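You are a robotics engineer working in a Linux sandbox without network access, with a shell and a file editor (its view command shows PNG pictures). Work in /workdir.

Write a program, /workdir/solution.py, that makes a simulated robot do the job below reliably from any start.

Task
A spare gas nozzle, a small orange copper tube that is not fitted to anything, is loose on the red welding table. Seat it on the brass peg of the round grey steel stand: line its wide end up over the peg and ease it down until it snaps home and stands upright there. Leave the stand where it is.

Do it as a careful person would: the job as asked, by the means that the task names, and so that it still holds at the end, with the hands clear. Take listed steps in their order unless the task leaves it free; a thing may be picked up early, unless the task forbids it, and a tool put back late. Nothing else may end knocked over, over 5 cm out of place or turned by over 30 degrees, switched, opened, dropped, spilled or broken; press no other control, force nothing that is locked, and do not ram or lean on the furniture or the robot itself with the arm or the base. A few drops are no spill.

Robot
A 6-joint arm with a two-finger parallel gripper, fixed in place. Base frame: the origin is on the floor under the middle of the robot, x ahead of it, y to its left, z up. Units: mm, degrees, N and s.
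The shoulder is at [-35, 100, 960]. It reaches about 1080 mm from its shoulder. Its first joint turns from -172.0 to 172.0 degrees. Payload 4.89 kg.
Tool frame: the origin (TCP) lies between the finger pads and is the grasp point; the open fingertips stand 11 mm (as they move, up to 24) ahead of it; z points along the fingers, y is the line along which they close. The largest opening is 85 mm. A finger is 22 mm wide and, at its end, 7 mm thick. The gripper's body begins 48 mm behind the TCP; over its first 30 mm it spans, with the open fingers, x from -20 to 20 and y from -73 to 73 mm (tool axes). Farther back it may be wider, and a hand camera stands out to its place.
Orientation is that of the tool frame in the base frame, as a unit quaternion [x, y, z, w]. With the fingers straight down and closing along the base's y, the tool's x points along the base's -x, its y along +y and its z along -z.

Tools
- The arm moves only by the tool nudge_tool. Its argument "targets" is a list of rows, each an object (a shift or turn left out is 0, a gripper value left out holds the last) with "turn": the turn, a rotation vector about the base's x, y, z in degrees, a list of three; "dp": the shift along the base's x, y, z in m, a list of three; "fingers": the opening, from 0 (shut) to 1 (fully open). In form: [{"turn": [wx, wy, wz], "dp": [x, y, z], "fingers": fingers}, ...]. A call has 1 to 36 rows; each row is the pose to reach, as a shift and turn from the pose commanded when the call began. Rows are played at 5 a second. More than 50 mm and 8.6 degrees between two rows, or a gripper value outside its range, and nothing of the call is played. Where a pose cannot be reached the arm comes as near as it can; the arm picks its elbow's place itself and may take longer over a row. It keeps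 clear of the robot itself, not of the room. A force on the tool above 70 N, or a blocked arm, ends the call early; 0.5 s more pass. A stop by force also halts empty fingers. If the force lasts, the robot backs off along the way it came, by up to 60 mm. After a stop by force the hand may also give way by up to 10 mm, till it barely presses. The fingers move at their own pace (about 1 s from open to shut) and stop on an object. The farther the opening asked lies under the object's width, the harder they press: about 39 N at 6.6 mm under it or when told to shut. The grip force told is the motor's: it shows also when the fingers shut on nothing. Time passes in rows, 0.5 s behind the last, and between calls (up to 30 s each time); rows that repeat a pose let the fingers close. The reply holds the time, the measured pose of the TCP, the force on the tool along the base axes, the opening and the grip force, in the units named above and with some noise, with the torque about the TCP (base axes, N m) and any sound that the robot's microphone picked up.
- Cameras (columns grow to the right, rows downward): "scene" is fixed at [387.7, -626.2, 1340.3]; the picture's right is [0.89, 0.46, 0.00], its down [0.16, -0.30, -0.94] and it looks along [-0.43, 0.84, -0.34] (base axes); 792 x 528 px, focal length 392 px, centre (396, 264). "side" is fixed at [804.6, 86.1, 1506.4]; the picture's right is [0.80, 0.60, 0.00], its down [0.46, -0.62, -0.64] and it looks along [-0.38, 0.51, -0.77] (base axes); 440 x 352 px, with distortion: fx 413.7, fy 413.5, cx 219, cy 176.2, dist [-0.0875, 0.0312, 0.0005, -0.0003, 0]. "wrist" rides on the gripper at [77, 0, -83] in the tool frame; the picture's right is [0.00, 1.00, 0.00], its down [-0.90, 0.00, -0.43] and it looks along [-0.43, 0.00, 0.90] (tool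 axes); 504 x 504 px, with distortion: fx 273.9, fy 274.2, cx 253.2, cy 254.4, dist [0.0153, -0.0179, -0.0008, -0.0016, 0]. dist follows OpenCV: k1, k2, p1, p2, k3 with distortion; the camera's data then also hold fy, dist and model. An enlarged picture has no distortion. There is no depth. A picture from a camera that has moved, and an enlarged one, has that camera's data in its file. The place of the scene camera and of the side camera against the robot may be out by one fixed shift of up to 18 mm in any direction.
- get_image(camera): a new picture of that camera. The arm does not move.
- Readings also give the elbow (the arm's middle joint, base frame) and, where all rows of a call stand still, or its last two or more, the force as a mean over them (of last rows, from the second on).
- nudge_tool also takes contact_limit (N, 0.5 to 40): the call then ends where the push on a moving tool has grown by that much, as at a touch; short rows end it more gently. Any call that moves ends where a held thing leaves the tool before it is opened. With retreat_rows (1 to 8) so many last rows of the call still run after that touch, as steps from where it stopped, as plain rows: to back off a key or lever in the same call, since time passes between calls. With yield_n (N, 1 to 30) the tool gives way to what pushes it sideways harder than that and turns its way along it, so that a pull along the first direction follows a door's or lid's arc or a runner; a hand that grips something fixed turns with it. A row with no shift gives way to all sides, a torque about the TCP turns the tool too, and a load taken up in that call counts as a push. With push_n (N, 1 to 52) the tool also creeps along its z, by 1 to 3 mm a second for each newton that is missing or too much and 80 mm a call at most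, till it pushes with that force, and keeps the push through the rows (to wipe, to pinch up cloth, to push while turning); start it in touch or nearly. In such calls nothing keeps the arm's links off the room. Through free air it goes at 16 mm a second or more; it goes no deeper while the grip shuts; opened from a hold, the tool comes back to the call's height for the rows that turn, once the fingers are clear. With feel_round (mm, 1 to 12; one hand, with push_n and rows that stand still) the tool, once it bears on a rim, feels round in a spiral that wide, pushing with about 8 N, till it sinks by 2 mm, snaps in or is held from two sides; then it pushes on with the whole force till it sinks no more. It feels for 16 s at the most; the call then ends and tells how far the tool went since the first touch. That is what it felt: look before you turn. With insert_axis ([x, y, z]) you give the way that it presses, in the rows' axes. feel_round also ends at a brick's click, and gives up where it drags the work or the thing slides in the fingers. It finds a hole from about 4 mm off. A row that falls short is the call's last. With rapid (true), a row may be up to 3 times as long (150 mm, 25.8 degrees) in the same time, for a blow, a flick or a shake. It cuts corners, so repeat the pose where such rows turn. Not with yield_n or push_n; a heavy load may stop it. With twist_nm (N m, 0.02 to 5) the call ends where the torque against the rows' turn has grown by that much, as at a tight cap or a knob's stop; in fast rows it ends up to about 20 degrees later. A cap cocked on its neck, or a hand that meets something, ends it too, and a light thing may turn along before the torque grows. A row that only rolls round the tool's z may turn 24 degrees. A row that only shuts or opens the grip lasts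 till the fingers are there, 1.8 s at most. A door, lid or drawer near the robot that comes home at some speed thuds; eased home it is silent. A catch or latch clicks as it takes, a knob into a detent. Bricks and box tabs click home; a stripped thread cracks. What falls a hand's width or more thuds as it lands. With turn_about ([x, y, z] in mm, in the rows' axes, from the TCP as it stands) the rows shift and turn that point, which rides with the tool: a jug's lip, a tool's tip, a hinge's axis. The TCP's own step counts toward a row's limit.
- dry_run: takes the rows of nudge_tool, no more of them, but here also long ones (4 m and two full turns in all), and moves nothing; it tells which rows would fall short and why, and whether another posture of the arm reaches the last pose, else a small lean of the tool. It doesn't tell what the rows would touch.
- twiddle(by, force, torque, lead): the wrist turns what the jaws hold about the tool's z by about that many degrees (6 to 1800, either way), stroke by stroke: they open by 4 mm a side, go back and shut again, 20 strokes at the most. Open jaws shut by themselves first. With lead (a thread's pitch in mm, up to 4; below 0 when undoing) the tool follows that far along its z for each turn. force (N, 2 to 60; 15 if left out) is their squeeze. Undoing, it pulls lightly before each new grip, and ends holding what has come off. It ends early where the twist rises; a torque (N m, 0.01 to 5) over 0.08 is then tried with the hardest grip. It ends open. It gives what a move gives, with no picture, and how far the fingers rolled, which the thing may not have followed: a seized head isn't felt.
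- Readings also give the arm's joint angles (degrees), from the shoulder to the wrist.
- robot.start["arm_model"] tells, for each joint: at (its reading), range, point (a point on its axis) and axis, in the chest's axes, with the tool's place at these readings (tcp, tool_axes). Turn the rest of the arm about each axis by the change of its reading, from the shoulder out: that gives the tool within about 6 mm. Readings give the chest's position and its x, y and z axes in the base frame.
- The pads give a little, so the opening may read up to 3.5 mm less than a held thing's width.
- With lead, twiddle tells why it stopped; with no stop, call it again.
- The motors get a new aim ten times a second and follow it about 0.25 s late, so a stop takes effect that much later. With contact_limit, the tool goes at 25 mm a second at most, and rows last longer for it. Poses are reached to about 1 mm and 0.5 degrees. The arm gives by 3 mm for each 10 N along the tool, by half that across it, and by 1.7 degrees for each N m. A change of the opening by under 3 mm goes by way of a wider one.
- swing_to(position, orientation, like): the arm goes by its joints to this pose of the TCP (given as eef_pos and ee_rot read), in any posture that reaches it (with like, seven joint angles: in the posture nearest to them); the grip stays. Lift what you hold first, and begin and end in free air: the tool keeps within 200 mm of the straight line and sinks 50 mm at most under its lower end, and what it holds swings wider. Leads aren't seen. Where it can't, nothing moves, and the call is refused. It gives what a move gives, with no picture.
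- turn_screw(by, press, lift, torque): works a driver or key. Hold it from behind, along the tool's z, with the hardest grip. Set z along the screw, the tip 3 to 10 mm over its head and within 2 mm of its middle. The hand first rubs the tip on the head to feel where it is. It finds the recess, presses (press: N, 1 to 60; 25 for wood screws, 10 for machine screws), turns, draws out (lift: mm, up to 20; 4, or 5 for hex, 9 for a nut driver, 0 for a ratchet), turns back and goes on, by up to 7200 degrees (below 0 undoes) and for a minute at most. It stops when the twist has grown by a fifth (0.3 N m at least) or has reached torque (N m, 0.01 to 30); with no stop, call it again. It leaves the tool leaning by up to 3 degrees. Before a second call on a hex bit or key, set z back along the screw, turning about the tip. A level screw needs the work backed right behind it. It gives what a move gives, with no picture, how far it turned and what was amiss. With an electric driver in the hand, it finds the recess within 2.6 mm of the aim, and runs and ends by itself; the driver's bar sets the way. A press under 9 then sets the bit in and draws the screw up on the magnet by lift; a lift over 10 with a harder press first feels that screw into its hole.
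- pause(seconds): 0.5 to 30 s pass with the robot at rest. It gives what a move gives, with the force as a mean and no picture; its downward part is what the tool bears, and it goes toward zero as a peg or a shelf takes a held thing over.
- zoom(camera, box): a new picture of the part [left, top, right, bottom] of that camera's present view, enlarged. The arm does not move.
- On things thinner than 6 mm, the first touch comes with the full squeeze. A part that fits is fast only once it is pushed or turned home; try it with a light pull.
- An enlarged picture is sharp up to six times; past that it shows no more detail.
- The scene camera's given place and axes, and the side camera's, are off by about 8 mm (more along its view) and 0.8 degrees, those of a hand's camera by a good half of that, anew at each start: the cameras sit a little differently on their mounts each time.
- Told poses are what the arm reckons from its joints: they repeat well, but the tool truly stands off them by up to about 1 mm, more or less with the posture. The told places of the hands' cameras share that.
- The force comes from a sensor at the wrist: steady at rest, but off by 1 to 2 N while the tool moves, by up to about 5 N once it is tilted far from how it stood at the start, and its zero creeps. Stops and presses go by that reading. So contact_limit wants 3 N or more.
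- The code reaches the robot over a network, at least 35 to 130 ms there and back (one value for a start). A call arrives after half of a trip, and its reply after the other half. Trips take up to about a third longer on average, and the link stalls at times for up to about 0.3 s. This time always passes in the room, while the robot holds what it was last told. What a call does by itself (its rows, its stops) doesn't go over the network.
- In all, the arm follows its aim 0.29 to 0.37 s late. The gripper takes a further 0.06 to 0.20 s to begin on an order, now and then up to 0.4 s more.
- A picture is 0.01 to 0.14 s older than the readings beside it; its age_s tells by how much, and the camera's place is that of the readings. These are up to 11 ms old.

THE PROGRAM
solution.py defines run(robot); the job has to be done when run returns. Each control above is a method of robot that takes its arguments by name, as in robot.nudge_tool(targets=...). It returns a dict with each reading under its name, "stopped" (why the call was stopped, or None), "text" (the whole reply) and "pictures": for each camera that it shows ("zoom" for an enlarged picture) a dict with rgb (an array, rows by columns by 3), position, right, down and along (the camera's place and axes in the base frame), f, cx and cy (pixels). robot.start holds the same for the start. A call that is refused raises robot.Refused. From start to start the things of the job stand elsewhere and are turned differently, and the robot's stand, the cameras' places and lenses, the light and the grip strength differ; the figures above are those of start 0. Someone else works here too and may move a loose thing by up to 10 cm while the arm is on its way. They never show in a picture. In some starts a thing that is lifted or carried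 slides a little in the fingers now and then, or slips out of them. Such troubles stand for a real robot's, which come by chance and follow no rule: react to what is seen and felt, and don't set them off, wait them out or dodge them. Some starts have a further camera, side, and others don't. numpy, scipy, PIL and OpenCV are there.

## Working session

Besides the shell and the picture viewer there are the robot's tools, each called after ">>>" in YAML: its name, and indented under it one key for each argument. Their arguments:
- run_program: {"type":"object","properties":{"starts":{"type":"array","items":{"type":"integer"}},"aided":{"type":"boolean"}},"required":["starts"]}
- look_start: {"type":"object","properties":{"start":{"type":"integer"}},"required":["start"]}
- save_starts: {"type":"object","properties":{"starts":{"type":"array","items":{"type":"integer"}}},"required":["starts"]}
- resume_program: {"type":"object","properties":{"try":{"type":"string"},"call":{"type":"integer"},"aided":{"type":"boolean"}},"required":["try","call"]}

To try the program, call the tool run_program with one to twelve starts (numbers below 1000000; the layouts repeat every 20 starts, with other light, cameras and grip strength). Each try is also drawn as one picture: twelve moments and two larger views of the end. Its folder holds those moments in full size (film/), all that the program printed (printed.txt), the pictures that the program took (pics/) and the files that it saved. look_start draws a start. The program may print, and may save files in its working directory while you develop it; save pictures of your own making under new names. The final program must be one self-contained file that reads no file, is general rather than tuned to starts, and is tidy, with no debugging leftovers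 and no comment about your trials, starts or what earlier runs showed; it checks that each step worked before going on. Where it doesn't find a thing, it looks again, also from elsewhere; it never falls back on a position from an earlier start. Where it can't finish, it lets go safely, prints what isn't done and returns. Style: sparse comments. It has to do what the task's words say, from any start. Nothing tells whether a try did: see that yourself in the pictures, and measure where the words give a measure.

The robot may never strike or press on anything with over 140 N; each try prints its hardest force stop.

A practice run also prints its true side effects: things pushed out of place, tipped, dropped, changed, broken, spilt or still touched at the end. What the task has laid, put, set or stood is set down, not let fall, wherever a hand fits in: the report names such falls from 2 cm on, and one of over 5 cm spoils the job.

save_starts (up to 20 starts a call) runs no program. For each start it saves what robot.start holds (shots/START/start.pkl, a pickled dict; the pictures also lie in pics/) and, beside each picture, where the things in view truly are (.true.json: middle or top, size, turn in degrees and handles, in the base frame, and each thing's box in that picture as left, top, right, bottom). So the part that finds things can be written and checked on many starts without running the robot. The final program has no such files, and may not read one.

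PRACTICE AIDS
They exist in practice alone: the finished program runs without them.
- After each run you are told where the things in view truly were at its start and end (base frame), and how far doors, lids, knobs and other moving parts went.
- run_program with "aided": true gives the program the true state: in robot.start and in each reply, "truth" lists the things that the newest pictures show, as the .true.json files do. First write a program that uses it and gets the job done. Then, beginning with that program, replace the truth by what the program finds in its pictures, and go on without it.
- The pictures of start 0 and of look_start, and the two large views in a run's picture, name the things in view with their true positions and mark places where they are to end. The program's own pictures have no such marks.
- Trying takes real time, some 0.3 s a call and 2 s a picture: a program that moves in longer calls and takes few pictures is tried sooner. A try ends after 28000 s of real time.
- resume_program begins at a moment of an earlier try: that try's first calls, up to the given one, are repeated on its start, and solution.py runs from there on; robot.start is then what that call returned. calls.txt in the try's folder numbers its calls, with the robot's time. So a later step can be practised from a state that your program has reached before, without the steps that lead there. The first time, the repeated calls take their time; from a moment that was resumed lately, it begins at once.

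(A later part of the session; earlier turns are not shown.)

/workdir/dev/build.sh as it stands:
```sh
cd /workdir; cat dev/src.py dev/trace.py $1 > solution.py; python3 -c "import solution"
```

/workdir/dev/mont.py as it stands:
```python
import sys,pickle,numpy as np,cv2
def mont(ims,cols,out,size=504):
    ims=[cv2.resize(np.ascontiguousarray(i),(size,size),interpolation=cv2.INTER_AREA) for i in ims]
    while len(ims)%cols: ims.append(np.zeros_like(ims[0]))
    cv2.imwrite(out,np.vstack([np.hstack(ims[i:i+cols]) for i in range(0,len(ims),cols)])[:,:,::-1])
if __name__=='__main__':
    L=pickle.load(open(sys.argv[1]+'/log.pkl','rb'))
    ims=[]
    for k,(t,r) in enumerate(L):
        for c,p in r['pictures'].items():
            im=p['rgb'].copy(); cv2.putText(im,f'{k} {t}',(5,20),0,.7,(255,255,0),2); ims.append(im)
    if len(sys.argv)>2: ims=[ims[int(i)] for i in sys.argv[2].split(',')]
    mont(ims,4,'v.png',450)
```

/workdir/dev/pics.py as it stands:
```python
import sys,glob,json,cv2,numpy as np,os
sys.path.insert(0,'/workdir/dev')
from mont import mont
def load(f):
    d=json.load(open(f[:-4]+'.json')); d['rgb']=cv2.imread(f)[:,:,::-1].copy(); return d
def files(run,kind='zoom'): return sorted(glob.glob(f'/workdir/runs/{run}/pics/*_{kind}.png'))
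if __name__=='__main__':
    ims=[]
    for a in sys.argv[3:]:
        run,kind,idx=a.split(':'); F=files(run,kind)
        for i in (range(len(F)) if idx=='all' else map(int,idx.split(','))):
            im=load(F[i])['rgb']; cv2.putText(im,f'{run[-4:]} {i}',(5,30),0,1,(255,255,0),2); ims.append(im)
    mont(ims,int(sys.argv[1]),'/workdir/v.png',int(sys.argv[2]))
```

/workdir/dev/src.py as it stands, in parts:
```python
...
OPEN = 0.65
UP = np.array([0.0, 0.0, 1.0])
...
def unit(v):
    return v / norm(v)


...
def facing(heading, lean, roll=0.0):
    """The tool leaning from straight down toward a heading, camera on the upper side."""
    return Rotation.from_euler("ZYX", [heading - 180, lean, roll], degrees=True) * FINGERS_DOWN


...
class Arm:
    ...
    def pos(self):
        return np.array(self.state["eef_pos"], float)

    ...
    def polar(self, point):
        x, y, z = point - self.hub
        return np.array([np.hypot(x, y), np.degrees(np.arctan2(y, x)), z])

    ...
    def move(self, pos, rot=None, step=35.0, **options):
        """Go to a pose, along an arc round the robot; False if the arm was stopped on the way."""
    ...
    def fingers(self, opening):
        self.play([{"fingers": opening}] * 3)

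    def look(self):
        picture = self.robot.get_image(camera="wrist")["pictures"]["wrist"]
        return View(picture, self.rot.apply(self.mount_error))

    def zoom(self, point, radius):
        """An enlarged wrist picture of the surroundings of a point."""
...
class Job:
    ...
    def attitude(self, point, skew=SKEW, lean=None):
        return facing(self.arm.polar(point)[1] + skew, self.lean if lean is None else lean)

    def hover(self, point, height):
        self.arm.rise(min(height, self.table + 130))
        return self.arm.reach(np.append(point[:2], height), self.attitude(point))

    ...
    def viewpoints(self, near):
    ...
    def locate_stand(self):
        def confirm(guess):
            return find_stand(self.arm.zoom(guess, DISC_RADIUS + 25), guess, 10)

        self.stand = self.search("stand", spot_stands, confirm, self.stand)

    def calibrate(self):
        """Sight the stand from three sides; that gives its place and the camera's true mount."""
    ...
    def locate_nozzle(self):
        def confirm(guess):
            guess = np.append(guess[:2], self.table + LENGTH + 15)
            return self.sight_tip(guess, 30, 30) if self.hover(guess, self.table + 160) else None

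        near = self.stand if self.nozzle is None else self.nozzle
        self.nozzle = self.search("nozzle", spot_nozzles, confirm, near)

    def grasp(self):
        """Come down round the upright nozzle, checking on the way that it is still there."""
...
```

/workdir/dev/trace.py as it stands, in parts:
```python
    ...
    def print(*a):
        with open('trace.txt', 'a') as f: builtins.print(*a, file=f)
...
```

```bash
cd /workdir && for r in 008_start44 010_start54 010_start56 011_start64 011_start65 011_start69; do echo == $r; cat runs/$r/trace.txt | cut -c1-220 | tail -12; tail -8 runs/$r/calls.txt | cut -c1-200; done; ls runs/011_start64 runs/011_start64/pics
```

```text
== 008_start44
spot_nozzles->[[719.5 527.6 785.7]] 
sight_tip->None 
spot_nozzles->[] 
spot_nozzles->[[745.5 532.5 785.7]] 
sight_tip->[741.9 531.7 820.2] 
sight_tip->[741.5 531.7 820.5] 
sight_tip->[741.  531.4 820.5] 
grasp->True (20.5, 32.0, '[[ 16.9   0.1 -18.1] [-31.1   0.   32.9]]')
sight_held->view ('[[ 17.1  -1.9 -18.5] [-30.6  -0.9  32.8]]', 'mouth', array([740.5, 532.3, 825.2]), 'tilt', 0.9)
  ! 51.0 [523.6 587.2 867.9] 0.0 STOP ['stopped in row 15: the held thing left the tool; the commanded pose is now the measured one']
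sight_held->None ('[[ 17.1  -1.9 -18.5] [-30.6  -0.9  32.8]]', 'mouth', array([523. , 587.8, 823.1]), 'tilt', 1.1)
line_up->False 
30 41.4 s nudge_tool
31 43.2 s nudge_tool
32 44.9 s nudge_tool
33 47.2 s nudge_tool
34 47.3 s zoom
35 51.0 s nudge_tool
36 51.1 s zoom
37 51.1 s get_image
== 010_start54
spot_stands->[[626.5 496.8 773. ]] 
calibrate->True (array([632.6, 504.1, 773. ]), array([3.8, 0.3, 7.8]), np.float64(47.3))
spot_nozzles->[[742.4 460.3 785. ]] 
sight_tip->[742.4 459.3 819.8] 
sight_tip->[742.7 459.9 820.3] 
sight_tip->[743.1 460.2 820.2] 
grasp->True (20.4, 27.9, '[[ 18.5  -0.1 -17. ] [-33.   -0.3  30.5]]')
  ! 32.2 [742.9 459.8 867.3] 0.0 STOP ['stopped in row 8: the held thing left the tool; the commanded pose is now the measured one']
sight_held->None ('[[ 18.5  -0.1 -17. ] [-33.   -0.3  30.5]]', 'mouth', array([742.8, 460. , 822.4]), 'tilt', 0.0)
line_up->False 
18 25.1 s nudge_tool
19 25.1 s zoom
20 26.4 s nudge_tool
21 28.1 s nudge_tool
22 29.8 s nudge_tool
23 32.2 s nudge_tool
24 32.2 s zoom
25 32.3 s get_image
== 010_start56
spot_stands->[[642.6 640.9 773. ]] 
calibrate->True (array([644.3, 642.5, 773. ]), array([-0.6,  2.8, -4. ]), np.float64(41.6))
spot_nozzles->[[587.7 468.7 785. ]] 
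sight_tip->[600.5 461.4 820.2] 
sight_tip->[601. 462. 820.] 
sight_tip->[601.6 462.5 820. ] 
grasp->True (19.9, 33.5, '[[ 16.4   0.2 -19.1] [-30.    0.6  33.3]]')
sight_held->view ('[[ 16.1  -1.4 -19.5] [-30.9  -1.   32.4]]', 'mouth', array([599.2, 461.8, 823.9]), 'tilt', 0.7)
  ! 36.8 [628.7 549.5 869.4] 0.0 STOP ['stopped in row 7: the held thing left the tool; the commanded pose is now the measured one']
sight_held->None ('[[ 16.1  -1.4 -19.5] [-30.9  -1.   32.4]]', 'mouth', array([627. , 548.6, 824.6]), 'tilt', 0.7)
line_up->False 
22 28.7 s nudge_tool
23 30.5 s nudge_tool
24 32.2 s nudge_tool
25 34.5 s nudge_tool
26 34.6 s zoom
27 36.8 s nudge_tool
28 36.9 s zoom
29 36.9 s get_image
== 011_start64
spot_stands->[[465.6 582.  773. ]] 
calibrate->True (array([467.5, 587.8, 773.1]), array([ 2.8, -0.7,  9. ]), np.float64(47.1))
spot_nozzles->[] 
spot_nozzles->[] 
spot_nozzles->[] 
spot_nozzles->[[742.5 526.7 785.1]] 
sight_tip->[743.2 530.  819.4] 
sight_tip->[742.9 530.4 820.1] 
sight_tip->[742.7 530.7 819.8] 
grasp->True (20.5, 44.0, '[[ 18.4  -0.2 -16.8] [-32.9   0.4  30.9]]')
sight_held->None ('[[ 18.4  -0.2 -16.8] [-32.9   0.4  30.9]]', 'mouth', array([742.5, 530.1, 824.2]), 'tilt', 0.0)
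line_up->False 
24 29.9 s nudge_tool
25 29.9 s zoom
26 31.1 s nudge_tool
27 32.8 s nudge_tool
28 34.6 s nudge_tool
29 36.8 s nudge_tool
30 36.9 s zoom
31 37.1 s get_image
== 011_start65
spot_stands->[[595.6 677.9 773. ]] 
calibrate->True (array([596.6, 670.5, 773.1]), array([-2.9,  2.2,  0.8]), np.float64(41.7))
spot_nozzles->[[725.2 530.5 785.1]] 
sight_tip->[743.5 528.6 819.9] 
sight_tip->[743.5 528.3 820.3] 
sight_tip->[743.5 527.5 820.1] 
grasp->True (20.4, 42.6, '[[ 17.5  -0.3 -18. ] [-29.4  -0.5  33.9]]')
  ! 34.0 [743.1 527.2 869.2] 0.0 STOP ['stopped in row 8: the held thing left the tool; the commanded pose is now the measured one']
sight_held->None ('[[ 17.5  -0.3 -18. ] [-29.4  -0.5  33.9]]', 'mouth', array([743.4, 528.1, 824.3]), 'tilt', 0.0)
line_up->False 
19 25.5 s zoom
20 26.8 s nudge_tool
21 27.9 s nudge_tool
22 29.8 s nudge_tool
23 31.5 s nudge_tool
24 34.0 s nudge_tool
25 34.1 s zoom
26 34.2 s get_image
== 011_start69
spot_stands->[[708.8 682.8 773. ]] 
calibrate->True (array([710. , 683.6, 772.5]), array([-2.1, -0.5, -1.4]), np.float64(41.8))
spot_nozzles->[[742.4 532.1 784.5]] 
sight_tip->[741.8 531.6 819. ] 
sight_tip->[742.3 531.5 819.3] 
sight_tip->[742.9 531.7 819.3] 
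grasp->True (20.4, 23.9, '[[ 16.5  -0.3 -18.5] [-30.2  -0.7  33.6]]')
sight_held->view ('[[ 16.8  -0.1 -18.7] [-30.2  -0.7  33.1]]', 'mouth', array([742.3, 532. , 824.4]), 'tilt', 0.4)
  ! 37.9 [711.4 679.3 867.6] 0.0 STOP ['stopped in row 10: the held thing left the tool; the commanded pose is now the measured one']
sight_held->None ('[[ 16.8  -0.1 -18.7] [-30.2  -0.7  33.1]]', 'mouth', array([710.6, 679.2, 822.7]), 'tilt', 0.7)
line_up->False 
21 28.8 s nudge_tool
22 30.6 s nudge_tool
23 32.3 s nudge_tool
24 34.7 s nudge_tool
25 34.8 s zoom
26 37.9 s nudge_tool
27 37.9 s zoom
28 38.0 s get_image
runs/011_start64:
calls.txt
film
film.png
pics
printed.txt
solution.py
trace.txt

runs/011_start64/pics:
000_scene.json
000_scene.png
000_side.json
000_side.png
000_wrist.json
000_wrist.png
002_wrist.json
002_wrist.png
003_zoom.json
003_zoom.png
006_zoom.json
006_zoom.png
008_zoom.json
008_zoom.png
011_zoom.json
011_zoom.png
014_wrist.json
014_wrist.png
016_wrist.json
016_wrist.png
019_wrist.json
019_wrist.png
021_wrist.json
021_wrist.png
024_zoom.json
024_zoom.png
027_zoom.json
027_zoom.png
030_zoom.json
030_zoom.png
036_zoom.json
036_zoom.png
037_wrist.json
037_wrist.png
```

```bash
cd /workdir && python3 dev/pics.py 4 400 011_start64:zoom:all && echo ok
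```

```text
ok
```

View /workdir/v.png

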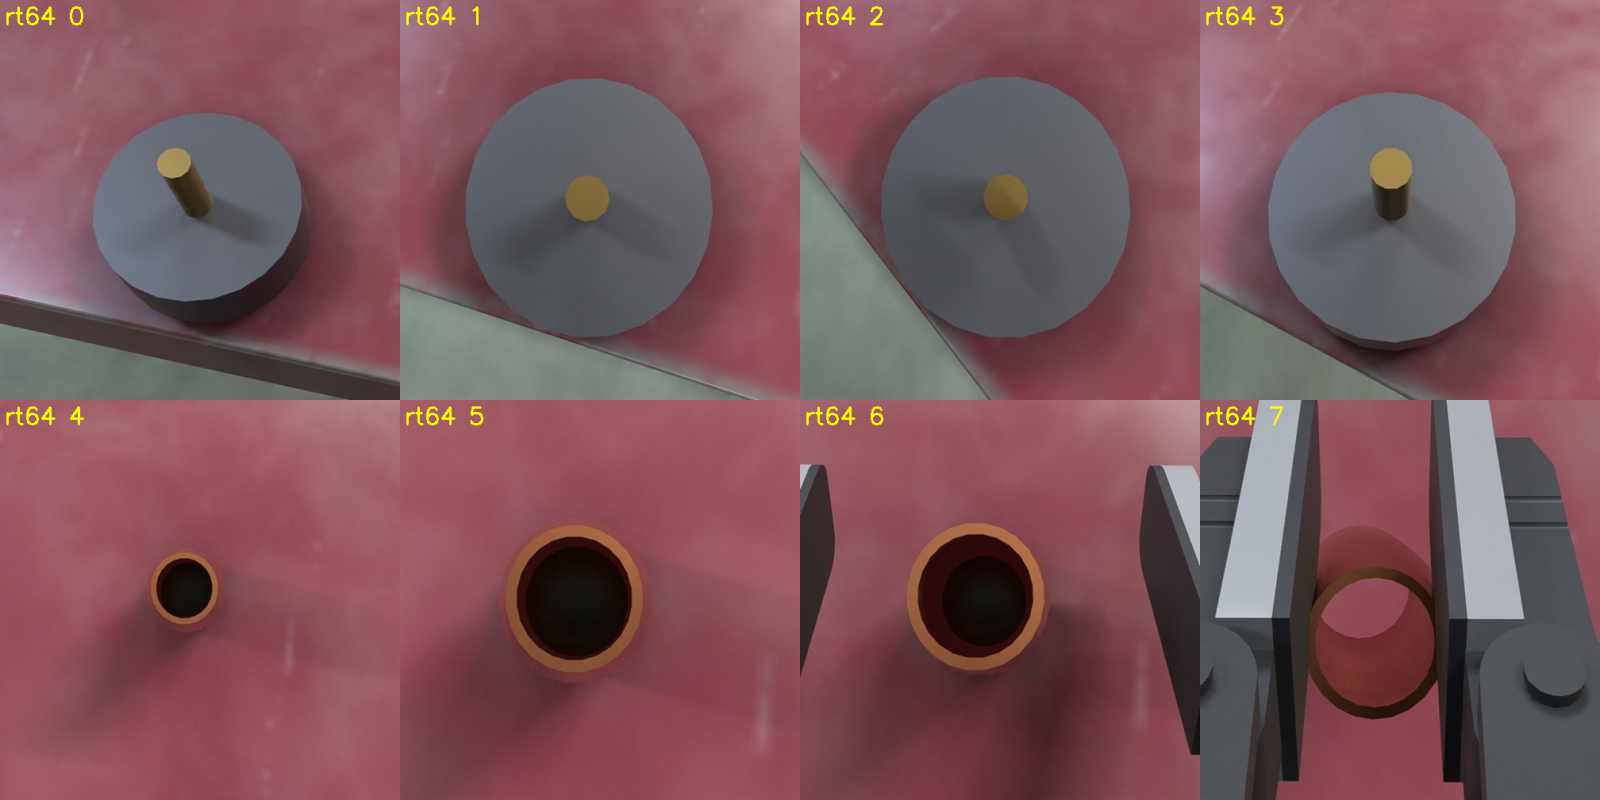

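View /workdir/runs/011_start64/pics/037_wrist.png

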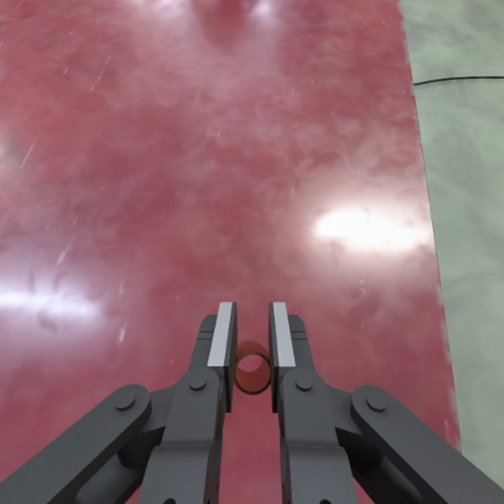

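```bash
cd /workdir && ls runs/009_start44/pics | tail -14; python3 dev/pics.py 3 500 009_start44:wrist:-2,-1 009_start44:zoom:-4,-3,-2,-1 && echo ok
```

```text
046_wrist.json
046_wrist.png
049_wrist.json
049_wrist.png
050_zoom.json
050_zoom.png
053_wrist.json
053_wrist.png
054_zoom.json
054_zoom.png
056_zoom.json
056_zoom.png
058_zoom.json
058_zoom.png
ok
```

View /workdir/v.png

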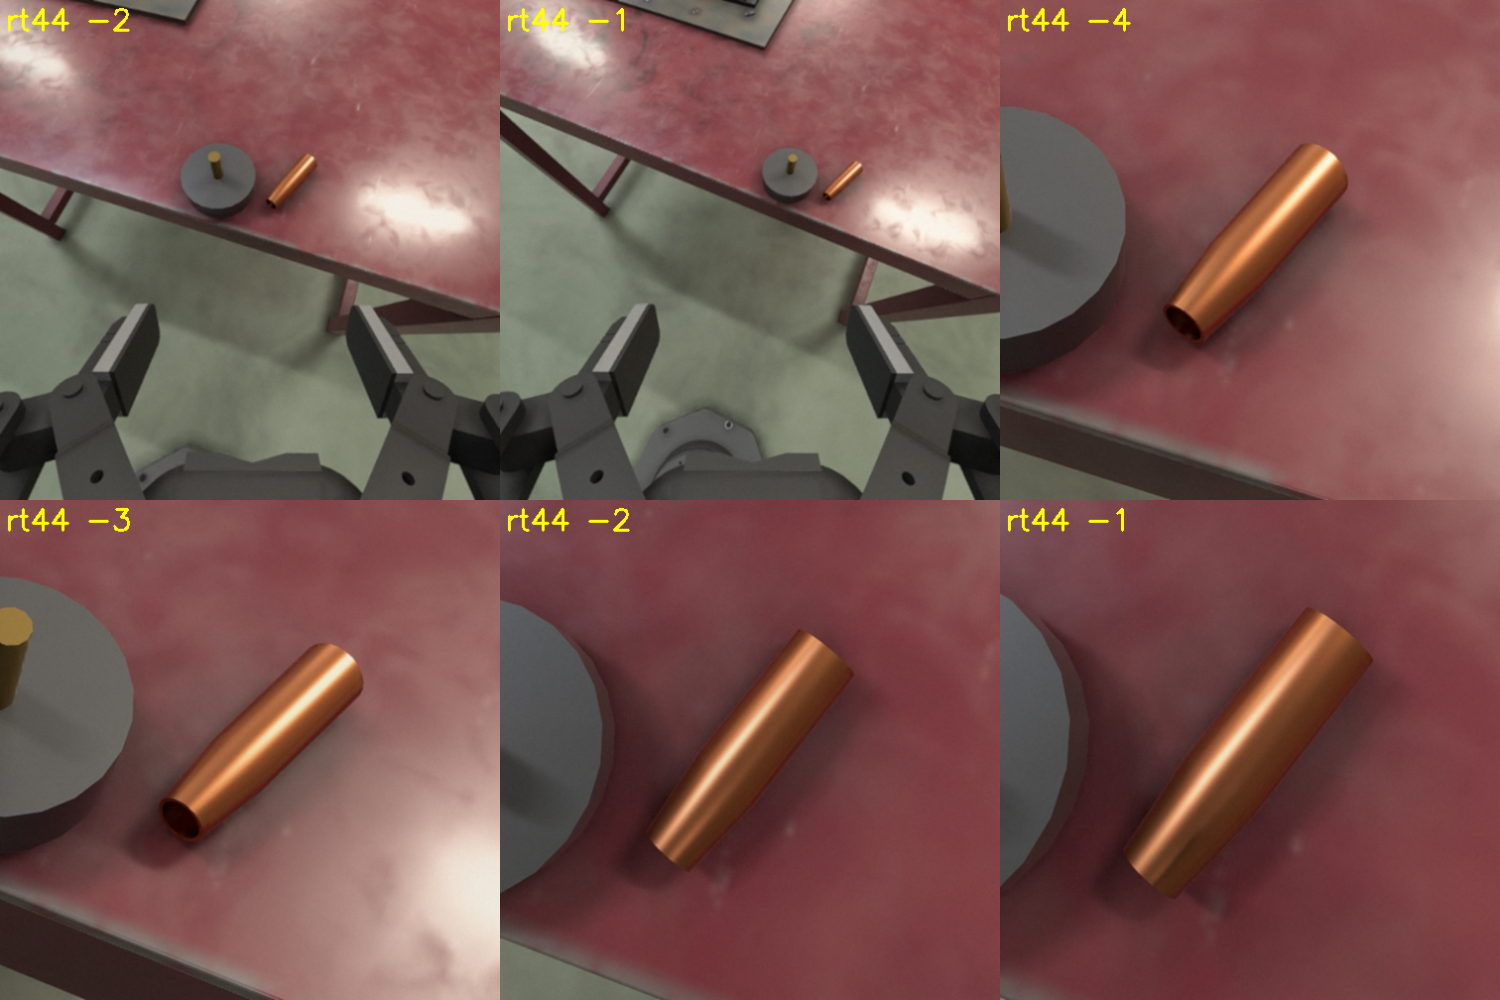

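```bash
cd /workdir && cat > dev/x_topple.py <<'EOF'


def topple(job, rng, near_stand=False):
    arm = job.arm
    home = job.nozzle.copy()
    arm.move(arm.pos + 75 * UP, step=12)
    t = rng.uniform(0, 0.8)
    p = home + t * (job.stand - home)
    if near_stand:
        a = rng.uniform(-1.2, 1.2)
        p = job.stand + Rotation.from_rotvec(a * UP).apply(unit((home - job.stand) * [1, 1, 0])) * rng.uniform(60, 85)
    r, b, _ = arm.polar(p)
    arm.move(np.append(p[:2], arm.pos[2]), job.attitude(p))
    lean = 8 if r < 900 else 20
    yaw = rng.uniform(0, 330) if r < 880 else rng.uniform(10, 100)
    arm.move(arm.pos, facing(b + 14, lean))
    arm.move(arm.pos, facing(b + yaw, lean))
    arm.move(np.append(arm.pos[:2], job.table + (62 if near_stand else 50)), step=10, contact_limit=5)
    arm.fingers(OPEN)
    arm.move(arm.pos + 100 * UP, step=15)
    return p


def run(robot):
    import pickle
    rng = np.random.default_rng(int(np.asarray(robot.start['pictures']['wrist']['rgb'], int).sum()))
    job = Job(robot); arm = job.arm
    job.locate_stand(); job.calibrate(); job.locate_nozzle(); job.grasp()
    p = topple(job, rng, rng.uniform() < 0.3)
    log = []
    def truth():
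        r = robot.get_image(camera='wrist')
        t = [x for x in r['truth'] if 'nozzle' in str(x.get('name', x))]
        return t
    for q in list(job.viewpoints(p))[:2]:
        job.hover(q, q[2]); v = arm.look(); t = truth()
        log.append(('wrist', dict(v.__dict__), t))
    print(t)
    if t:
        N = np.array(t[0].get('middle', t[0].get('top')), float)
        for h, d in ((910, (8, -5, 0)), (860, (0, 0, 0))):
            job.hover(N + d, h); v = arm.zoom(N, 60); log.append(('zoom', dict(v.__dict__), truth()))
    for _, d, _ in log: d['rgb'] = d['rgb'].astype(np.uint8)
    pickle.dump(dict(log=log, stand=job.stand, table=job.table), open('lying.pkl', 'wb'))
EOF
sh dev/build.sh dev/x_topple.py; cat shots/0/pics/000_side.true.json | head -50
```

```text
{"time_s": 0.0, "things": [{"name": "nozzle stand", "centre": [648.0, 497.0, 777.0], "size": [80.0, 80.0, 54.0], "yaw": -4.0, "tilt": 0, "foot_top_z": [750.0, 804.0], "box": [268, 235, 309, 275]}]}
```

>>> run_program:
  starts: [0,1,2,3,4,5,6,7,8,9,10,11]
  aided: true

```text
start 0: the program crashed; ended at 63 s after 35 calls; force stops 0; side effects: nozzle stand/cap tipped; picture: runs/012_start0/film.png
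truly, at the start (base frame, mm): nozzle stand middle [648.0, 497.0, 777.0], turned -4.0 degrees
truly, at the end (base frame, mm): nozzle stand middle [648.0, 497.0, 777.0], turned -4.0 degrees; new gas nozzle middle [660.0, 561.0, 772.0], turned 160.0 degrees
[{'name': 'nozzle stand', 'centre': [648.0, 497.0, 777.0], 'size': [80.0, 80.0, 54.0], 'yaw': -4.0, 'tilt': 0, 'foot_top_z': [750.0, 804.0]}, {'name': 'new gas nozzle', 'centre': [660.0, 561.0, 772.0], 'size': [21.0, 20.0, 70.0], 'yaw': 160.0, 'tilt': 69, 'foot_top_z': [746.0, 798.0]}]
Traceback (most recent call last):
  File "solution.py", line 649, in run
    job.hover(N + d, h); v = arm.zoom(N, 60); log.append(('zoom', dict(v.__dict__), truth()))
    ~~~~~~~~~^^^^^^^^^^
  File "solution.py", line 356, in hover
    return self.arm.reach(np.append(point[:2], height), self.attitude(point))
                                                        ~~~~~~~~~~~~~^^^^^^^
  File "solution.py", line 352, in attitude
    return facing(self.arm.polar(point)[1] + skew, self.lean if lean is None else lean)
  File "solution.py", line 59, in facing
    return Rotation.from_euler("ZYX", [heading - 180, lean, roll], degrees=True) * FINGERS_DOWN
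           ~~~~~~~~~~~~~~~~~~~~~~~~~~~~~~~~~~~~~~~~~~~~~~~~~~~~~~~~~~~~~~~~~~~~~~^~~~~~~~~~~~~~
  File "scipy/spatial/transform/_rotation.pyx", line 2692, in scipy.spatial.transform._rotation.Rotation.__mul__
  File "scipy/spatial/transform/_rotation.pyx", line 870, in scipy.spatial.transform._rotation.Rotation.__init__
ValueError: Found zero norm quaternions in `quat`.

start 1: the program crashed; ended at 51 s after 35 calls; force stops 0; side effects: none; picture: runs/012_start1/film.png
truly, at the start (base frame, mm): nozzle stand middle [631.0, 564.0, 777.0], turned -88.0 degrees
truly, at the end (base frame, mm): nozzle stand middle [631.0, 564.0, 777.0], turned -88.0 degrees; new gas nozzle middle [776.0, 567.0, 785.0], turned -83.0 degrees
[{'name': 'nozzle stand', 'centre': [631.0, 564.0, 777.0], 'size': [80.0, 80.0, 54.0], 'yaw': -88.0, 'tilt': 0, 'foot_top_z': [750.0, 804.0]}, {'name': 'new gas nozzle', 'centre': [776.0, 567.0, 785.0], 'size': [21.0, 20.0, 70.0], 'yaw': -83.0, 'tilt': 0, 'foot_top_z': [750.0, 820.0]}]
Traceback (most recent call last):
  File "solution.py", line 649, in run
    job.hover(N + d, h); v = arm.zoom(N, 60); log.append(('zoom', dict(v.__dict__), truth()))
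    ~~~~~~~~~^^^^^^^^^^
  File "solution.py", line 356, in hover
    return self.arm.reach(np.append(point[:2], height), self.attitude(point))
                                                        ~~~~~~~~~~~~~^^^^^^^
  File "solution.py", line 352, in attitude
    return facing(self.arm.polar(point)[1] + skew, self.lean if lean is None else lean)
  File "solution.py", line 59, in facing
    return Rotation.from_euler("ZYX", [heading - 180, lean, roll], degrees=True) * FINGERS_DOWN
           ~~~~~~~~~~~~~~~~~~~~~~~~~~~~~~~~~~~~~~~~~~~~~~~~~~~~~~~~~~~~~~~~~~~~~~^~~~~~~~~~~~~~
  File "scipy/spatial/transform/_rotation.pyx", line 2692, in scipy.spatial.transform._rotation.Rotation.__mul__
  File "scipy/spatial/transform/_rotation.pyx", line 870, in scipy.spatial.transform._rotation.Rotation.__init__
ValueError: Found zero norm quaternions in `quat`.

start 2: the program crashed; ended at 66 s after 39 calls; force stops 0; side effects: nozzle stand/cap tipped; picture: runs/012_start2/film.png
truly, at the start (base frame, mm): nozzle stand middle [634.0, 499.0, 777.0], turned -179.0 degrees
truly, at the end (base frame, mm): nozzle stand middle [634.0, 499.0, 777.0], turned -179.0 degrees; new gas nozzle middle [731.0, 491.0, 760.0], turned 10.0 degrees
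[{'name': 'nozzle stand', 'centre': [634.0, 499.0, 777.0], 'size': [80.0, 80.0, 54.0], 'yaw': -179.0, 'tilt': 0, 'foot_top_z': [750.0, 804.0]}, {'name': 'new gas nozzle', 'centre': [731.0, 491.0, 760.0], 'size': [21.0, 20.0, 70.0], 'yaw': 10.0, 'tilt': 90, 'foot_top_z': [747.0, 773.0]}]
Traceback (most recent call last):
  File "solution.py", line 649, in run
    job.hover(N + d, h); v = arm.zoom(N, 60); log.append(('zoom', dict(v.__dict__), truth()))
    ~~~~~~~~~^^^^^^^^^^
  File "solution.py", line 356, in hover
    return self.arm.reach(np.append(point[:2], height), self.attitude(point))
                                                        ~~~~~~~~~~~~~^^^^^^^
  File "solution.py", line 352, in attitude
    return facing(self.arm.polar(point)[1] + skew, self.lean if lean is None else lean)
  File "solution.py", line 59, in facing
    return Rotation.from_euler("ZYX", [heading - 180, lean, roll], degrees=True) * FINGERS_DOWN
           ~~~~~~~~~~~~~~~~~~~~~~~~~~~~~~~~~~~~~~~~~~~~~~~~~~~~~~~~~~~~~~~~~~~~~~^~~~~~~~~~~~~~
  File "scipy/spatial/transform/_rotation.pyx", line 2692, in scipy.spatial.transform._rotation.Rotation.__mul__
  File "scipy/spatial/transform/_rotation.pyx", line 870, in scipy.spatial.transform._rotation.Rotation.__init__
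ValueError: Found zero norm quaternions in `quat`.

start 3: the program crashed; ended at 86 s after 53 calls; force stops 0; side effects: nozzle stand/cap tipped; picture: runs/012_start3/film.png
truly, at the start (base frame, mm): nozzle stand middle [716.0, 538.0, 777.0], turned -61.0 degrees; thin test plate middle [530.0, 675.0, 769.0], turned -50.0 degrees; thick test plate middle [531.0, 668.0, 762.0], turned -42.0 degrees; welded test plate middle [547.0, 681.0, 774.0], turned -7.0 degrees; steel base plate middle [430.0, 725.0, 754.0], turned -45.0 degrees
truly, at the end (base frame, mm): nozzle stand middle [716.0, 538.0, 777.0], turned -61.0 degrees; thick test plate middle [531.0, 668.0, 762.0], turned -42.0 degrees; thin test plate middle [530.0, 675.0, 769.0], turned -50.0 degrees; welded test plate middle [547.0, 681.0, 774.0], turned -7.0 degrees; new gas nozzle middle [803.0, 526.0, 760.0], turned -147.0 degrees; steel base plate middle [430.0, 725.0, 754.0], turned -45.0 degrees
truly, parts that move: torch trigger slides from 0 (shut) to 5 (open) mm: -0 at the start, -0 to -0 on the way, -0 at the end
[{'name': 'nozzle stand', 'centre': [716.0, 538.0, 777.0], 'size': [80.0, 80.0, 54.0], 'yaw': -61.0, 'tilt': 0, 'foot_top_z': [750.0, 804.0]}, {'name': 'new gas nozzle', 'centre': [803.0, 526.0, 760.0], 'size': [21.0, 20.0, 70.0], 'yaw': -147.0, 'tilt': 90, 'foot_top_z': [750.0, 770.0]}]
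Traceback (most recent call last):
  File "solution.py", line 649, in run
    job.hover(N + d, h); v = arm.zoom(N, 60); log.append(('zoom', dict(v.__dict__), truth()))
    ~~~~~~~~~^^^^^^^^^^
  File "solution.py", line 356, in hover
    return self.arm.reach(np.append(point[:2], height), self.attitude(point))
                                                        ~~~~~~~~~~~~~^^^^^^^
  File "solution.py", line 352, in attitude
    return facing(self.arm.polar(point)[1] + skew, self.lean if lean is None else lean)
  File "solution.py", line 59, in facing
    return Rotation.from_euler("ZYX", [heading - 180, lean, roll], degrees=True) * FINGERS_DOWN
           ~~~~~~~~~~~~~~~~~~~~~~~~~~~~~~~~~~~~~~~~~~~~~~~~~~~~~~~~~~~~~~~~~~~~~~^~~~~~~~~~~~~~
  File "scipy/spatial/transform/_rotation.pyx", line 2692, in scipy.spatial.transform._rotation.Rotation.__mul__
  File "scipy/spatial/transform/_rotation.pyx", line 870, in scipy.spatial.transform._rotation.Rotation.__init__
ValueError: Found zero norm quaternions in `quat`.

start 4: the program crashed; ended at 67 s after 41 calls; force stops 0; side effects: nozzle stand/cap tipped; picture: runs/012_start4/film.png
truly, at the start (base frame, mm): nozzle stand middle [467.0, 588.0, 777.0], turned 146.0 degrees
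truly, at the end (base frame, mm): nozzle stand middle [467.0, 588.0, 777.0], turned 146.0 degrees; new gas nozzle middle [728.0, 519.0, 760.0], turned 151.0 degrees
[{'name': 'nozzle stand', 'centre': [467.0, 588.0, 777.0], 'size': [80.0, 80.0, 54.0], 'yaw': 146.0, 'tilt': 0, 'foot_top_z': [750.0, 804.0]}, {'name': 'new gas nozzle', 'centre': [728.0, 519.0, 760.0], 'size': [21.0, 20.0, 70.0], 'yaw': 151.0, 'tilt': 90, 'foot_top_z': [747.0, 773.0]}]
Traceback (most recent call last):
  File "solution.py", line 649, in run
    job.hover(N + d, h); v = arm.zoom(N, 60); log.append(('zoom', dict(v.__dict__), truth()))
    ~~~~~~~~~^^^^^^^^^^
  File "solution.py", line 356, in hover
    return self.arm.reach(np.append(point[:2], height), self.attitude(point))
                                                        ~~~~~~~~~~~~~^^^^^^^
  File "solution.py", line 352, in attitude
    return facing(self.arm.polar(point)[1] + skew, self.lean if lean is None else lean)
  File "solution.py", line 59, in facing
    return Rotation.from_euler("ZYX", [heading - 180, lean, roll], degrees=True) * FINGERS_DOWN
           ~~~~~~~~~~~~~~~~~~~~~~~~~~~~~~~~~~~~~~~~~~~~~~~~~~~~~~~~~~~~~~~~~~~~~~^~~~~~~~~~~~~~
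  File "scipy/spatial/transform/_rotation.pyx", line 2692, in scipy.spatial.transform._rotation.Rotation.__mul__
  File "scipy/spatial/transform/_rotation.pyx", line 870, in scipy.spatial.transform._rotation.Rotation.__init__
ValueError: Found zero norm quaternions in `quat`.

start 5: the program crashed; ended at 52 s after 35 calls; force stops 0; side effects: none; picture: runs/012_start5/film.png
truly, at the start (base frame, mm): nozzle stand middle [595.0, 672.0, 777.0], turned 5.0 degrees
truly, at the end (base frame, mm): nozzle stand middle [595.0, 672.0, 777.0], turned 5.0 degrees; new gas nozzle middle [742.0, 538.0, 785.0], turned -50.0 degrees
[{'name': 'nozzle stand', 'centre': [595.0, 672.0, 777.0], 'size': [80.0, 80.0, 54.0], 'yaw': 5.0, 'tilt': 0, 'foot_top_z': [750.0, 804.0]}, {'name': 'new gas nozzle', 'centre': [742.0, 538.0, 785.0], 'size': [21.0, 20.0, 70.0], 'yaw': -50.0, 'tilt': 0, 'foot_top_z': [750.0, 820.0]}]
Traceback (most recent call last):
  File "solution.py", line 649, in run
    job.hover(N + d, h); v = arm.zoom(N, 60); log.append(('zoom', dict(v.__dict__), truth()))
    ~~~~~~~~~^^^^^^^^^^
  File "solution.py", line 356, in hover
    return self.arm.reach(np.append(point[:2], height), self.attitude(point))
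                                                        ~~~~~~~~~~~~~^^^^^^^
  File "solution.py", line 352, in attitude
    return facing(self.arm.polar(point)[1] + skew, self.lean if lean is None else lean)
  File "solution.py", line 59, in facing
    return Rotation.from_euler("ZYX", [heading - 180, lean, roll], degrees=True) * FINGERS_DOWN
           ~~~~~~~~~~~~~~~~~~~~~~~~~~~~~~~~~~~~~~~~~~~~~~~~~~~~~~~~~~~~~~~~~~~~~~^~~~~~~~~~~~~~
  File "scipy/spatial/transform/_rotation.pyx", line 2692, in scipy.spatial.transform._rotation.Rotation.__mul__
  File "scipy/spatial/transform/_rotation.pyx", line 870, in scipy.spatial.transform._rotation.Rotation.__init__
ValueError: Found zero norm quaternions in `quat`.

start 6: the program crashed; ended at 55 s after 37 calls; force stops 0; side effects: nozzle stand/cap tipped; picture: runs/012_start6/film.png
truly, at the start (base frame, mm): nozzle stand middle [794.0, 672.0, 777.0], turned 153.0 degrees; new gas nozzle middle [742.0, 460.0, 785.0], turned -45.0 degrees
truly, at the end (base frame, mm): nozzle stand middle [794.0, 672.0, 777.0], turned 153.0 degrees; new gas nozzle middle [799.0, 502.0, 760.0], turned 39.0 degrees
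[{'name': 'nozzle stand', 'centre': [794.0, 672.0, 777.0], 'size': [80.0, 80.0, 54.0], 'yaw': 153.0, 'tilt': 0, 'foot_top_z': [750.0, 804.0]}, {'name': 'new gas nozzle', 'centre': [799.0, 502.0, 760.0], 'size': [21.0, 20.0, 70.0], 'yaw': 39.0, 'tilt': 90, 'foot_top_z': [746.0, 774.0]}]
Traceback (most recent call last):
  File "solution.py", line 649, in run
    job.hover(N + d, h); v = arm.zoom(N, 60); log.append(('zoom', dict(v.__dict__), truth()))
    ~~~~~~~~~^^^^^^^^^^
  File "solution.py", line 356, in hover
    return self.arm.reach(np.append(point[:2], height), self.attitude(point))
                                                        ~~~~~~~~~~~~~^^^^^^^
  File "solution.py", line 352, in attitude
    return facing(self.arm.polar(point)[1] + skew, self.lean if lean is None else lean)
  File "solution.py", line 59, in facing
    return Rotation.from_euler("ZYX", [heading - 180, lean, roll], degrees=True) * FINGERS_DOWN
           ~~~~~~~~~~~~~~~~~~~~~~~~~~~~~~~~~~~~~~~~~~~~~~~~~~~~~~~~~~~~~~~~~~~~~~^~~~~~~~~~~~~~
  File "scipy/spatial/transform/_rotation.pyx", line 2692, in scipy.spatial.transform._rotation.Rotation.__mul__
  File "scipy/spatial/transform/_rotation.pyx", line 870, in scipy.spatial.transform._rotation.Rotation.__init__
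ValueError: Found zero norm quaternions in `quat`.

start 7: the program crashed; ended at 60 s after 41 calls; force stops 0; side effects: nozzle stand/cap tipped; picture: runs/012_start7/film.png
truly, at the start (base frame, mm): nozzle stand middle [436.0, 818.0, 777.0], turned -63.0 degrees
truly, at the end (base frame, mm): nozzle stand middle [436.0, 818.0, 777.0], turned -63.0 degrees; new gas nozzle middle [547.0, 784.0, 760.0], turned 36.0 degrees
[{'name': 'nozzle stand', 'centre': [436.0, 818.0, 777.0], 'size': [80.0, 80.0, 54.0], 'yaw': -63.0, 'tilt': 0, 'foot_top_z': [750.0, 804.0]}, {'name': 'new gas nozzle', 'centre': [547.0, 784.0, 760.0], 'size': [21.0, 20.0, 70.0], 'yaw': 36.0, 'tilt': 90, 'foot_top_z': [746.0, 774.0]}]
Traceback (most recent call last):
  File "solution.py", line 649, in run
    job.hover(N + d, h); v = arm.zoom(N, 60); log.append(('zoom', dict(v.__dict__), truth()))
    ~~~~~~~~~^^^^^^^^^^
  File "solution.py", line 356, in hover
    return self.arm.reach(np.append(point[:2], height), self.attitude(point))
                                                        ~~~~~~~~~~~~~^^^^^^^
  File "solution.py", line 352, in attitude
    return facing(self.arm.polar(point)[1] + skew, self.lean if lean is None else lean)
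  File "solution.py", line 59, in facing
    return Rotation.from_euler("ZYX", [heading - 180, lean, roll], degrees=True) * FINGERS_DOWN
           ~~~~~~~~~~~~~~~~~~~~~~~~~~~~~~~~~~~~~~~~~~~~~~~~~~~~~~~~~~~~~~~~~~~~~~^~~~~~~~~~~~~~
  File "scipy/spatial/transform/_rotation.pyx", line 2692, in scipy.spatial.transform._rotation.Rotation.__mul__
  File "scipy/spatial/transform/_rotation.pyx", line 870, in scipy.spatial.transform._rotation.Rotation.__init__
ValueError: Found zero norm quaternions in `quat`.

start 8: the program crashed; ended at 51 s after 37 calls; force stops 0; side effects: nozzle stand/cap tipped; picture: runs/012_start8/film.png
truly, at the start (base frame, mm): nozzle stand middle [697.0, 474.0, 777.0], turned -122.0 degrees
truly, at the end (base frame, mm): nozzle stand middle [697.0, 474.0, 777.0], turned -122.0 degrees; new gas nozzle middle [794.0, 516.0, 760.0], turned 21.0 degrees
[{'name': 'nozzle stand', 'centre': [697.0, 474.0, 777.0], 'size': [80.0, 80.0, 54.0], 'yaw': -122.0, 'tilt': 0, 'foot_top_z': [750.0, 804.0]}, {'name': 'new gas nozzle', 'centre': [794.0, 516.0, 760.0], 'size': [21.0, 20.0, 70.0], 'yaw': 21.0, 'tilt': 90, 'foot_top_z': [750.0, 770.0]}]
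Traceback (most recent call last):
  File "solution.py", line 649, in run
    job.hover(N + d, h); v = arm.zoom(N, 60); log.append(('zoom', dict(v.__dict__), truth()))
    ~~~~~~~~~^^^^^^^^^^
  File "solution.py", line 356, in hover
    return self.arm.reach(np.append(point[:2], height), self.attitude(point))
                                                        ~~~~~~~~~~~~~^^^^^^^
  File "solution.py", line 352, in attitude
    return facing(self.arm.polar(point)[1] + skew, self.lean if lean is None else lean)
  File "solution.py", line 59, in facing
    return Rotation.from_euler("ZYX", [heading - 180, lean, roll], degrees=True) * FINGERS_DOWN
           ~~~~~~~~~~~~~~~~~~~~~~~~~~~~~~~~~~~~~~~~~~~~~~~~~~~~~~~~~~~~~~~~~~~~~~^~~~~~~~~~~~~~
  File "scipy/spatial/transform/_rotation.pyx", line 2692, in scipy.spatial.transform._rotation.Rotation.__mul__
  File "scipy/spatial/transform/_rotation.pyx", line 870, in scipy.spatial.transform._rotation.Rotation.__init__
ValueError: Found zero norm quaternions in `quat`.

start 9: the program crashed; ended at 54 s after 37 calls; force stops 0; side effects: nozzle stand/cap tipped; picture: runs/012_start9/film.png
truly, at the start (base frame, mm): nozzle stand middle [711.0, 682.0, 777.0], turned 139.0 degrees
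truly, at the end (base frame, mm): nozzle stand middle [711.0, 682.0, 777.0], turned 139.0 degrees; new gas nozzle middle [633.0, 639.0, 760.0], turned -176.0 degrees
[{'name': 'nozzle stand', 'centre': [711.0, 682.0, 777.0], 'size': [80.0, 80.0, 54.0], 'yaw': 139.0, 'tilt': 0, 'foot_top_z': [750.0, 804.0]}, {'name': 'new gas nozzle', 'centre': [633.0, 639.0, 760.0], 'size': [21.0, 20.0, 70.0], 'yaw': -176.0, 'tilt': 90, 'foot_top_z': [750.0, 770.0]}]
Traceback (most recent call last):
  File "solution.py", line 649, in run
    job.hover(N + d, h); v = arm.zoom(N, 60); log.append(('zoom', dict(v.__dict__), truth()))
    ~~~~~~~~~^^^^^^^^^^
  File "solution.py", line 356, in hover
    return self.arm.reach(np.append(point[:2], height), self.attitude(point))
                                                        ~~~~~~~~~~~~~^^^^^^^
  File "solution.py", line 352, in attitude
    return facing(self.arm.polar(point)[1] + skew, self.lean if lean is None else lean)
  File "solution.py", line 59, in facing
    return Rotation.from_euler("ZYX", [heading - 180, lean, roll], degrees=True) * FINGERS_DOWN
           ~~~~~~~~~~~~~~~~~~~~~~~~~~~~~~~~~~~~~~~~~~~~~~~~~~~~~~~~~~~~~~~~~~~~~~^~~~~~~~~~~~~~
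  File "scipy/spatial/transform/_rotation.pyx", line 2692, in scipy.spatial.transform._rotation.Rotation.__mul__
  File "scipy/spatial/transform/_rotation.pyx", line 870, in scipy.spatial.transform._rotation.Rotation.__init__
ValueError: Found zero norm quaternions in `quat`.

start 10: the program crashed; ended at 61 s after 36 calls; force stops 0; side effects: nozzle stand/cap tipped; picture: runs/012_start10/film.png
truly, at the start (base frame, mm): nozzle stand middle [793.0, 433.0, 777.0], turned -10.0 degrees; new gas nozzle middle [742.0, 177.0, 785.0], turned -45.0 degrees
truly, at the end (base frame, mm): nozzle stand middle [793.0, 433.0, 777.0], turned -10.0 degrees; new gas nozzle middle [782.0, 369.0, 760.0], turned -61.0 degrees; thick test plate middle [531.0, 668.0, 762.0], turned -42.0 degrees; thin test plate middle [530.0, 675.0, 769.0], turned -50.0 degrees; welded test plate middle [546.0, 681.0, 774.0], turned -7.0 degrees
[{'name': 'nozzle stand', 'centre': [793.0, 433.0, 777.0], 'size': [80.0, 80.0, 54.0], 'yaw': -10.0, 'tilt': 0, 'foot_top_z': [750.0, 804.0]}, {'name': 'new gas nozzle', 'centre': [782.0, 369.0, 760.0], 'size': [21.0, 20.0, 70.0], 'yaw': -61.0, 'tilt': 90, 'foot_top_z': [747.0, 773.0]}]
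Traceback (most recent call last):
  File "solution.py", line 649, in run
    job.hover(N + d, h); v = arm.zoom(N, 60); log.append(('zoom', dict(v.__dict__), truth()))
    ~~~~~~~~~^^^^^^^^^^
  File "solution.py", line 356, in hover
    return self.arm.reach(np.append(point[:2], height), self.attitude(point))
                                                        ~~~~~~~~~~~~~^^^^^^^
  File "solution.py", line 352, in attitude
    return facing(self.arm.polar(point)[1] + skew, self.lean if lean is None else lean)
  File "solution.py", line 59, in facing
    return Rotation.from_euler("ZYX", [heading - 180, lean, roll], degrees=True) * FINGERS_DOWN
           ~~~~~~~~~~~~~~~~~~~~~~~~~~~~~~~~~~~~~~~~~~~~~~~~~~~~~~~~~~~~~~~~~~~~~~^~~~~~~~~~~~~~
  File "scipy/spatial/transform/_rotation.pyx", line 2692, in scipy.spatial.transform._rotation.Rotation.__mul__
  File "scipy/spatial/transform/_rotation.pyx", line 870, in scipy.spatial.transform._rotation.Rotation.__init__
ValueError: Found zero norm quaternions in `quat`.

start 11: the program crashed; ended at 57 s after 37 calls; force stops 0; side effects: nozzle stand/cap tipped; picture: runs/012_start11/film.png
truly, at the start (base frame, mm): nozzle stand middle [641.0, 584.0, 777.0], turned -144.0 degrees
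truly, at the end (base frame, mm): nozzle stand middle [641.0, 584.0, 777.0], turned -144.0 degrees; new gas nozzle middle [727.0, 531.0, 760.0], turned 46.0 degrees
[{'name': 'nozzle stand', 'centre': [641.0, 584.0, 777.0], 'size': [80.0, 80.0, 54.0], 'yaw': -144.0, 'tilt': 0, 'foot_top_z': [750.0, 804.0]}, {'name': 'new gas nozzle', 'centre': [727.0, 531.0, 760.0], 'size': [21.0, 20.0, 70.0], 'yaw': 46.0, 'tilt': 90, 'foot_top_z': [750.0, 770.0]}]
Traceback (most recent call last):
  File "solution.py", line 649, in run
    job.hover(N + d, h); v = arm.zoom(N, 60); log.append(('zoom', dict(v.__dict__), truth()))
    ~~~~~~~~~^^^^^^^^^^
  File "solution.py", line 356, in hover
    return self.arm.reach(np.append(point[:2], height), self.attitude(point))
                                                        ~~~~~~~~~~~~~^^^^^^^
  File "solution.py", line 352, in attitude
    return facing(self.arm.polar(point)[1] + skew, self.lean if lean is None else lean)
  File "solution.py", line 59, in facing
    return Rotation.from_euler("ZYX", [heading - 180, lean, roll], degrees=True) * FINGERS_DOWN
           ~~~~~~~~~~~~~~~~~~~~~~~~~~~~~~~~~~~~~~~~~~~~~~~~~~~~~~~~~~~~~~~~~~~~~~^~~~~~~~~~~~~~
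  File "scipy/spatial/transform/_rotation.pyx", line 2692, in scipy.spatial.transform._rotation.Rotation.__mul__
  File "scipy/spatial/transform/_rotation.pyx", line 870, in scipy.spatial.transform._rotation.Rotation.__init__
ValueError: Found zero norm quaternions in `quat`.
```

```bash
cd /workdir && python3 - <<'EOF'
s=open('dev/x_topple.py').read()
s=s.replace("if 'nozzle' in str(x.get('name', x))","if x['name'] == 'new gas nozzle'").replace("t[0].get('middle', t[0].get('top'))","t[0]['centre']").replace("    print(t)\n","")
open('dev/x_topple.py','w').write(s)
open('dev/guard.py','w').write('''

_run = run
def run(robot):
    import traceback
    try:
        _run(robot)
    except Exception as e:
        with open('trace.txt', 'a') as f: traceback.print_exc(file=f)
        print('CRASH', repr(e)[:100])
''')
open('dev/build.sh','w').write('cd /workdir; cat dev/src.py dev/trace.py "$@" dev/guard.py > solution.py; python3 -c "import solution"\n')
EOF
sh dev/build.sh dev/x_topple.py
```

```text
(no output)
```

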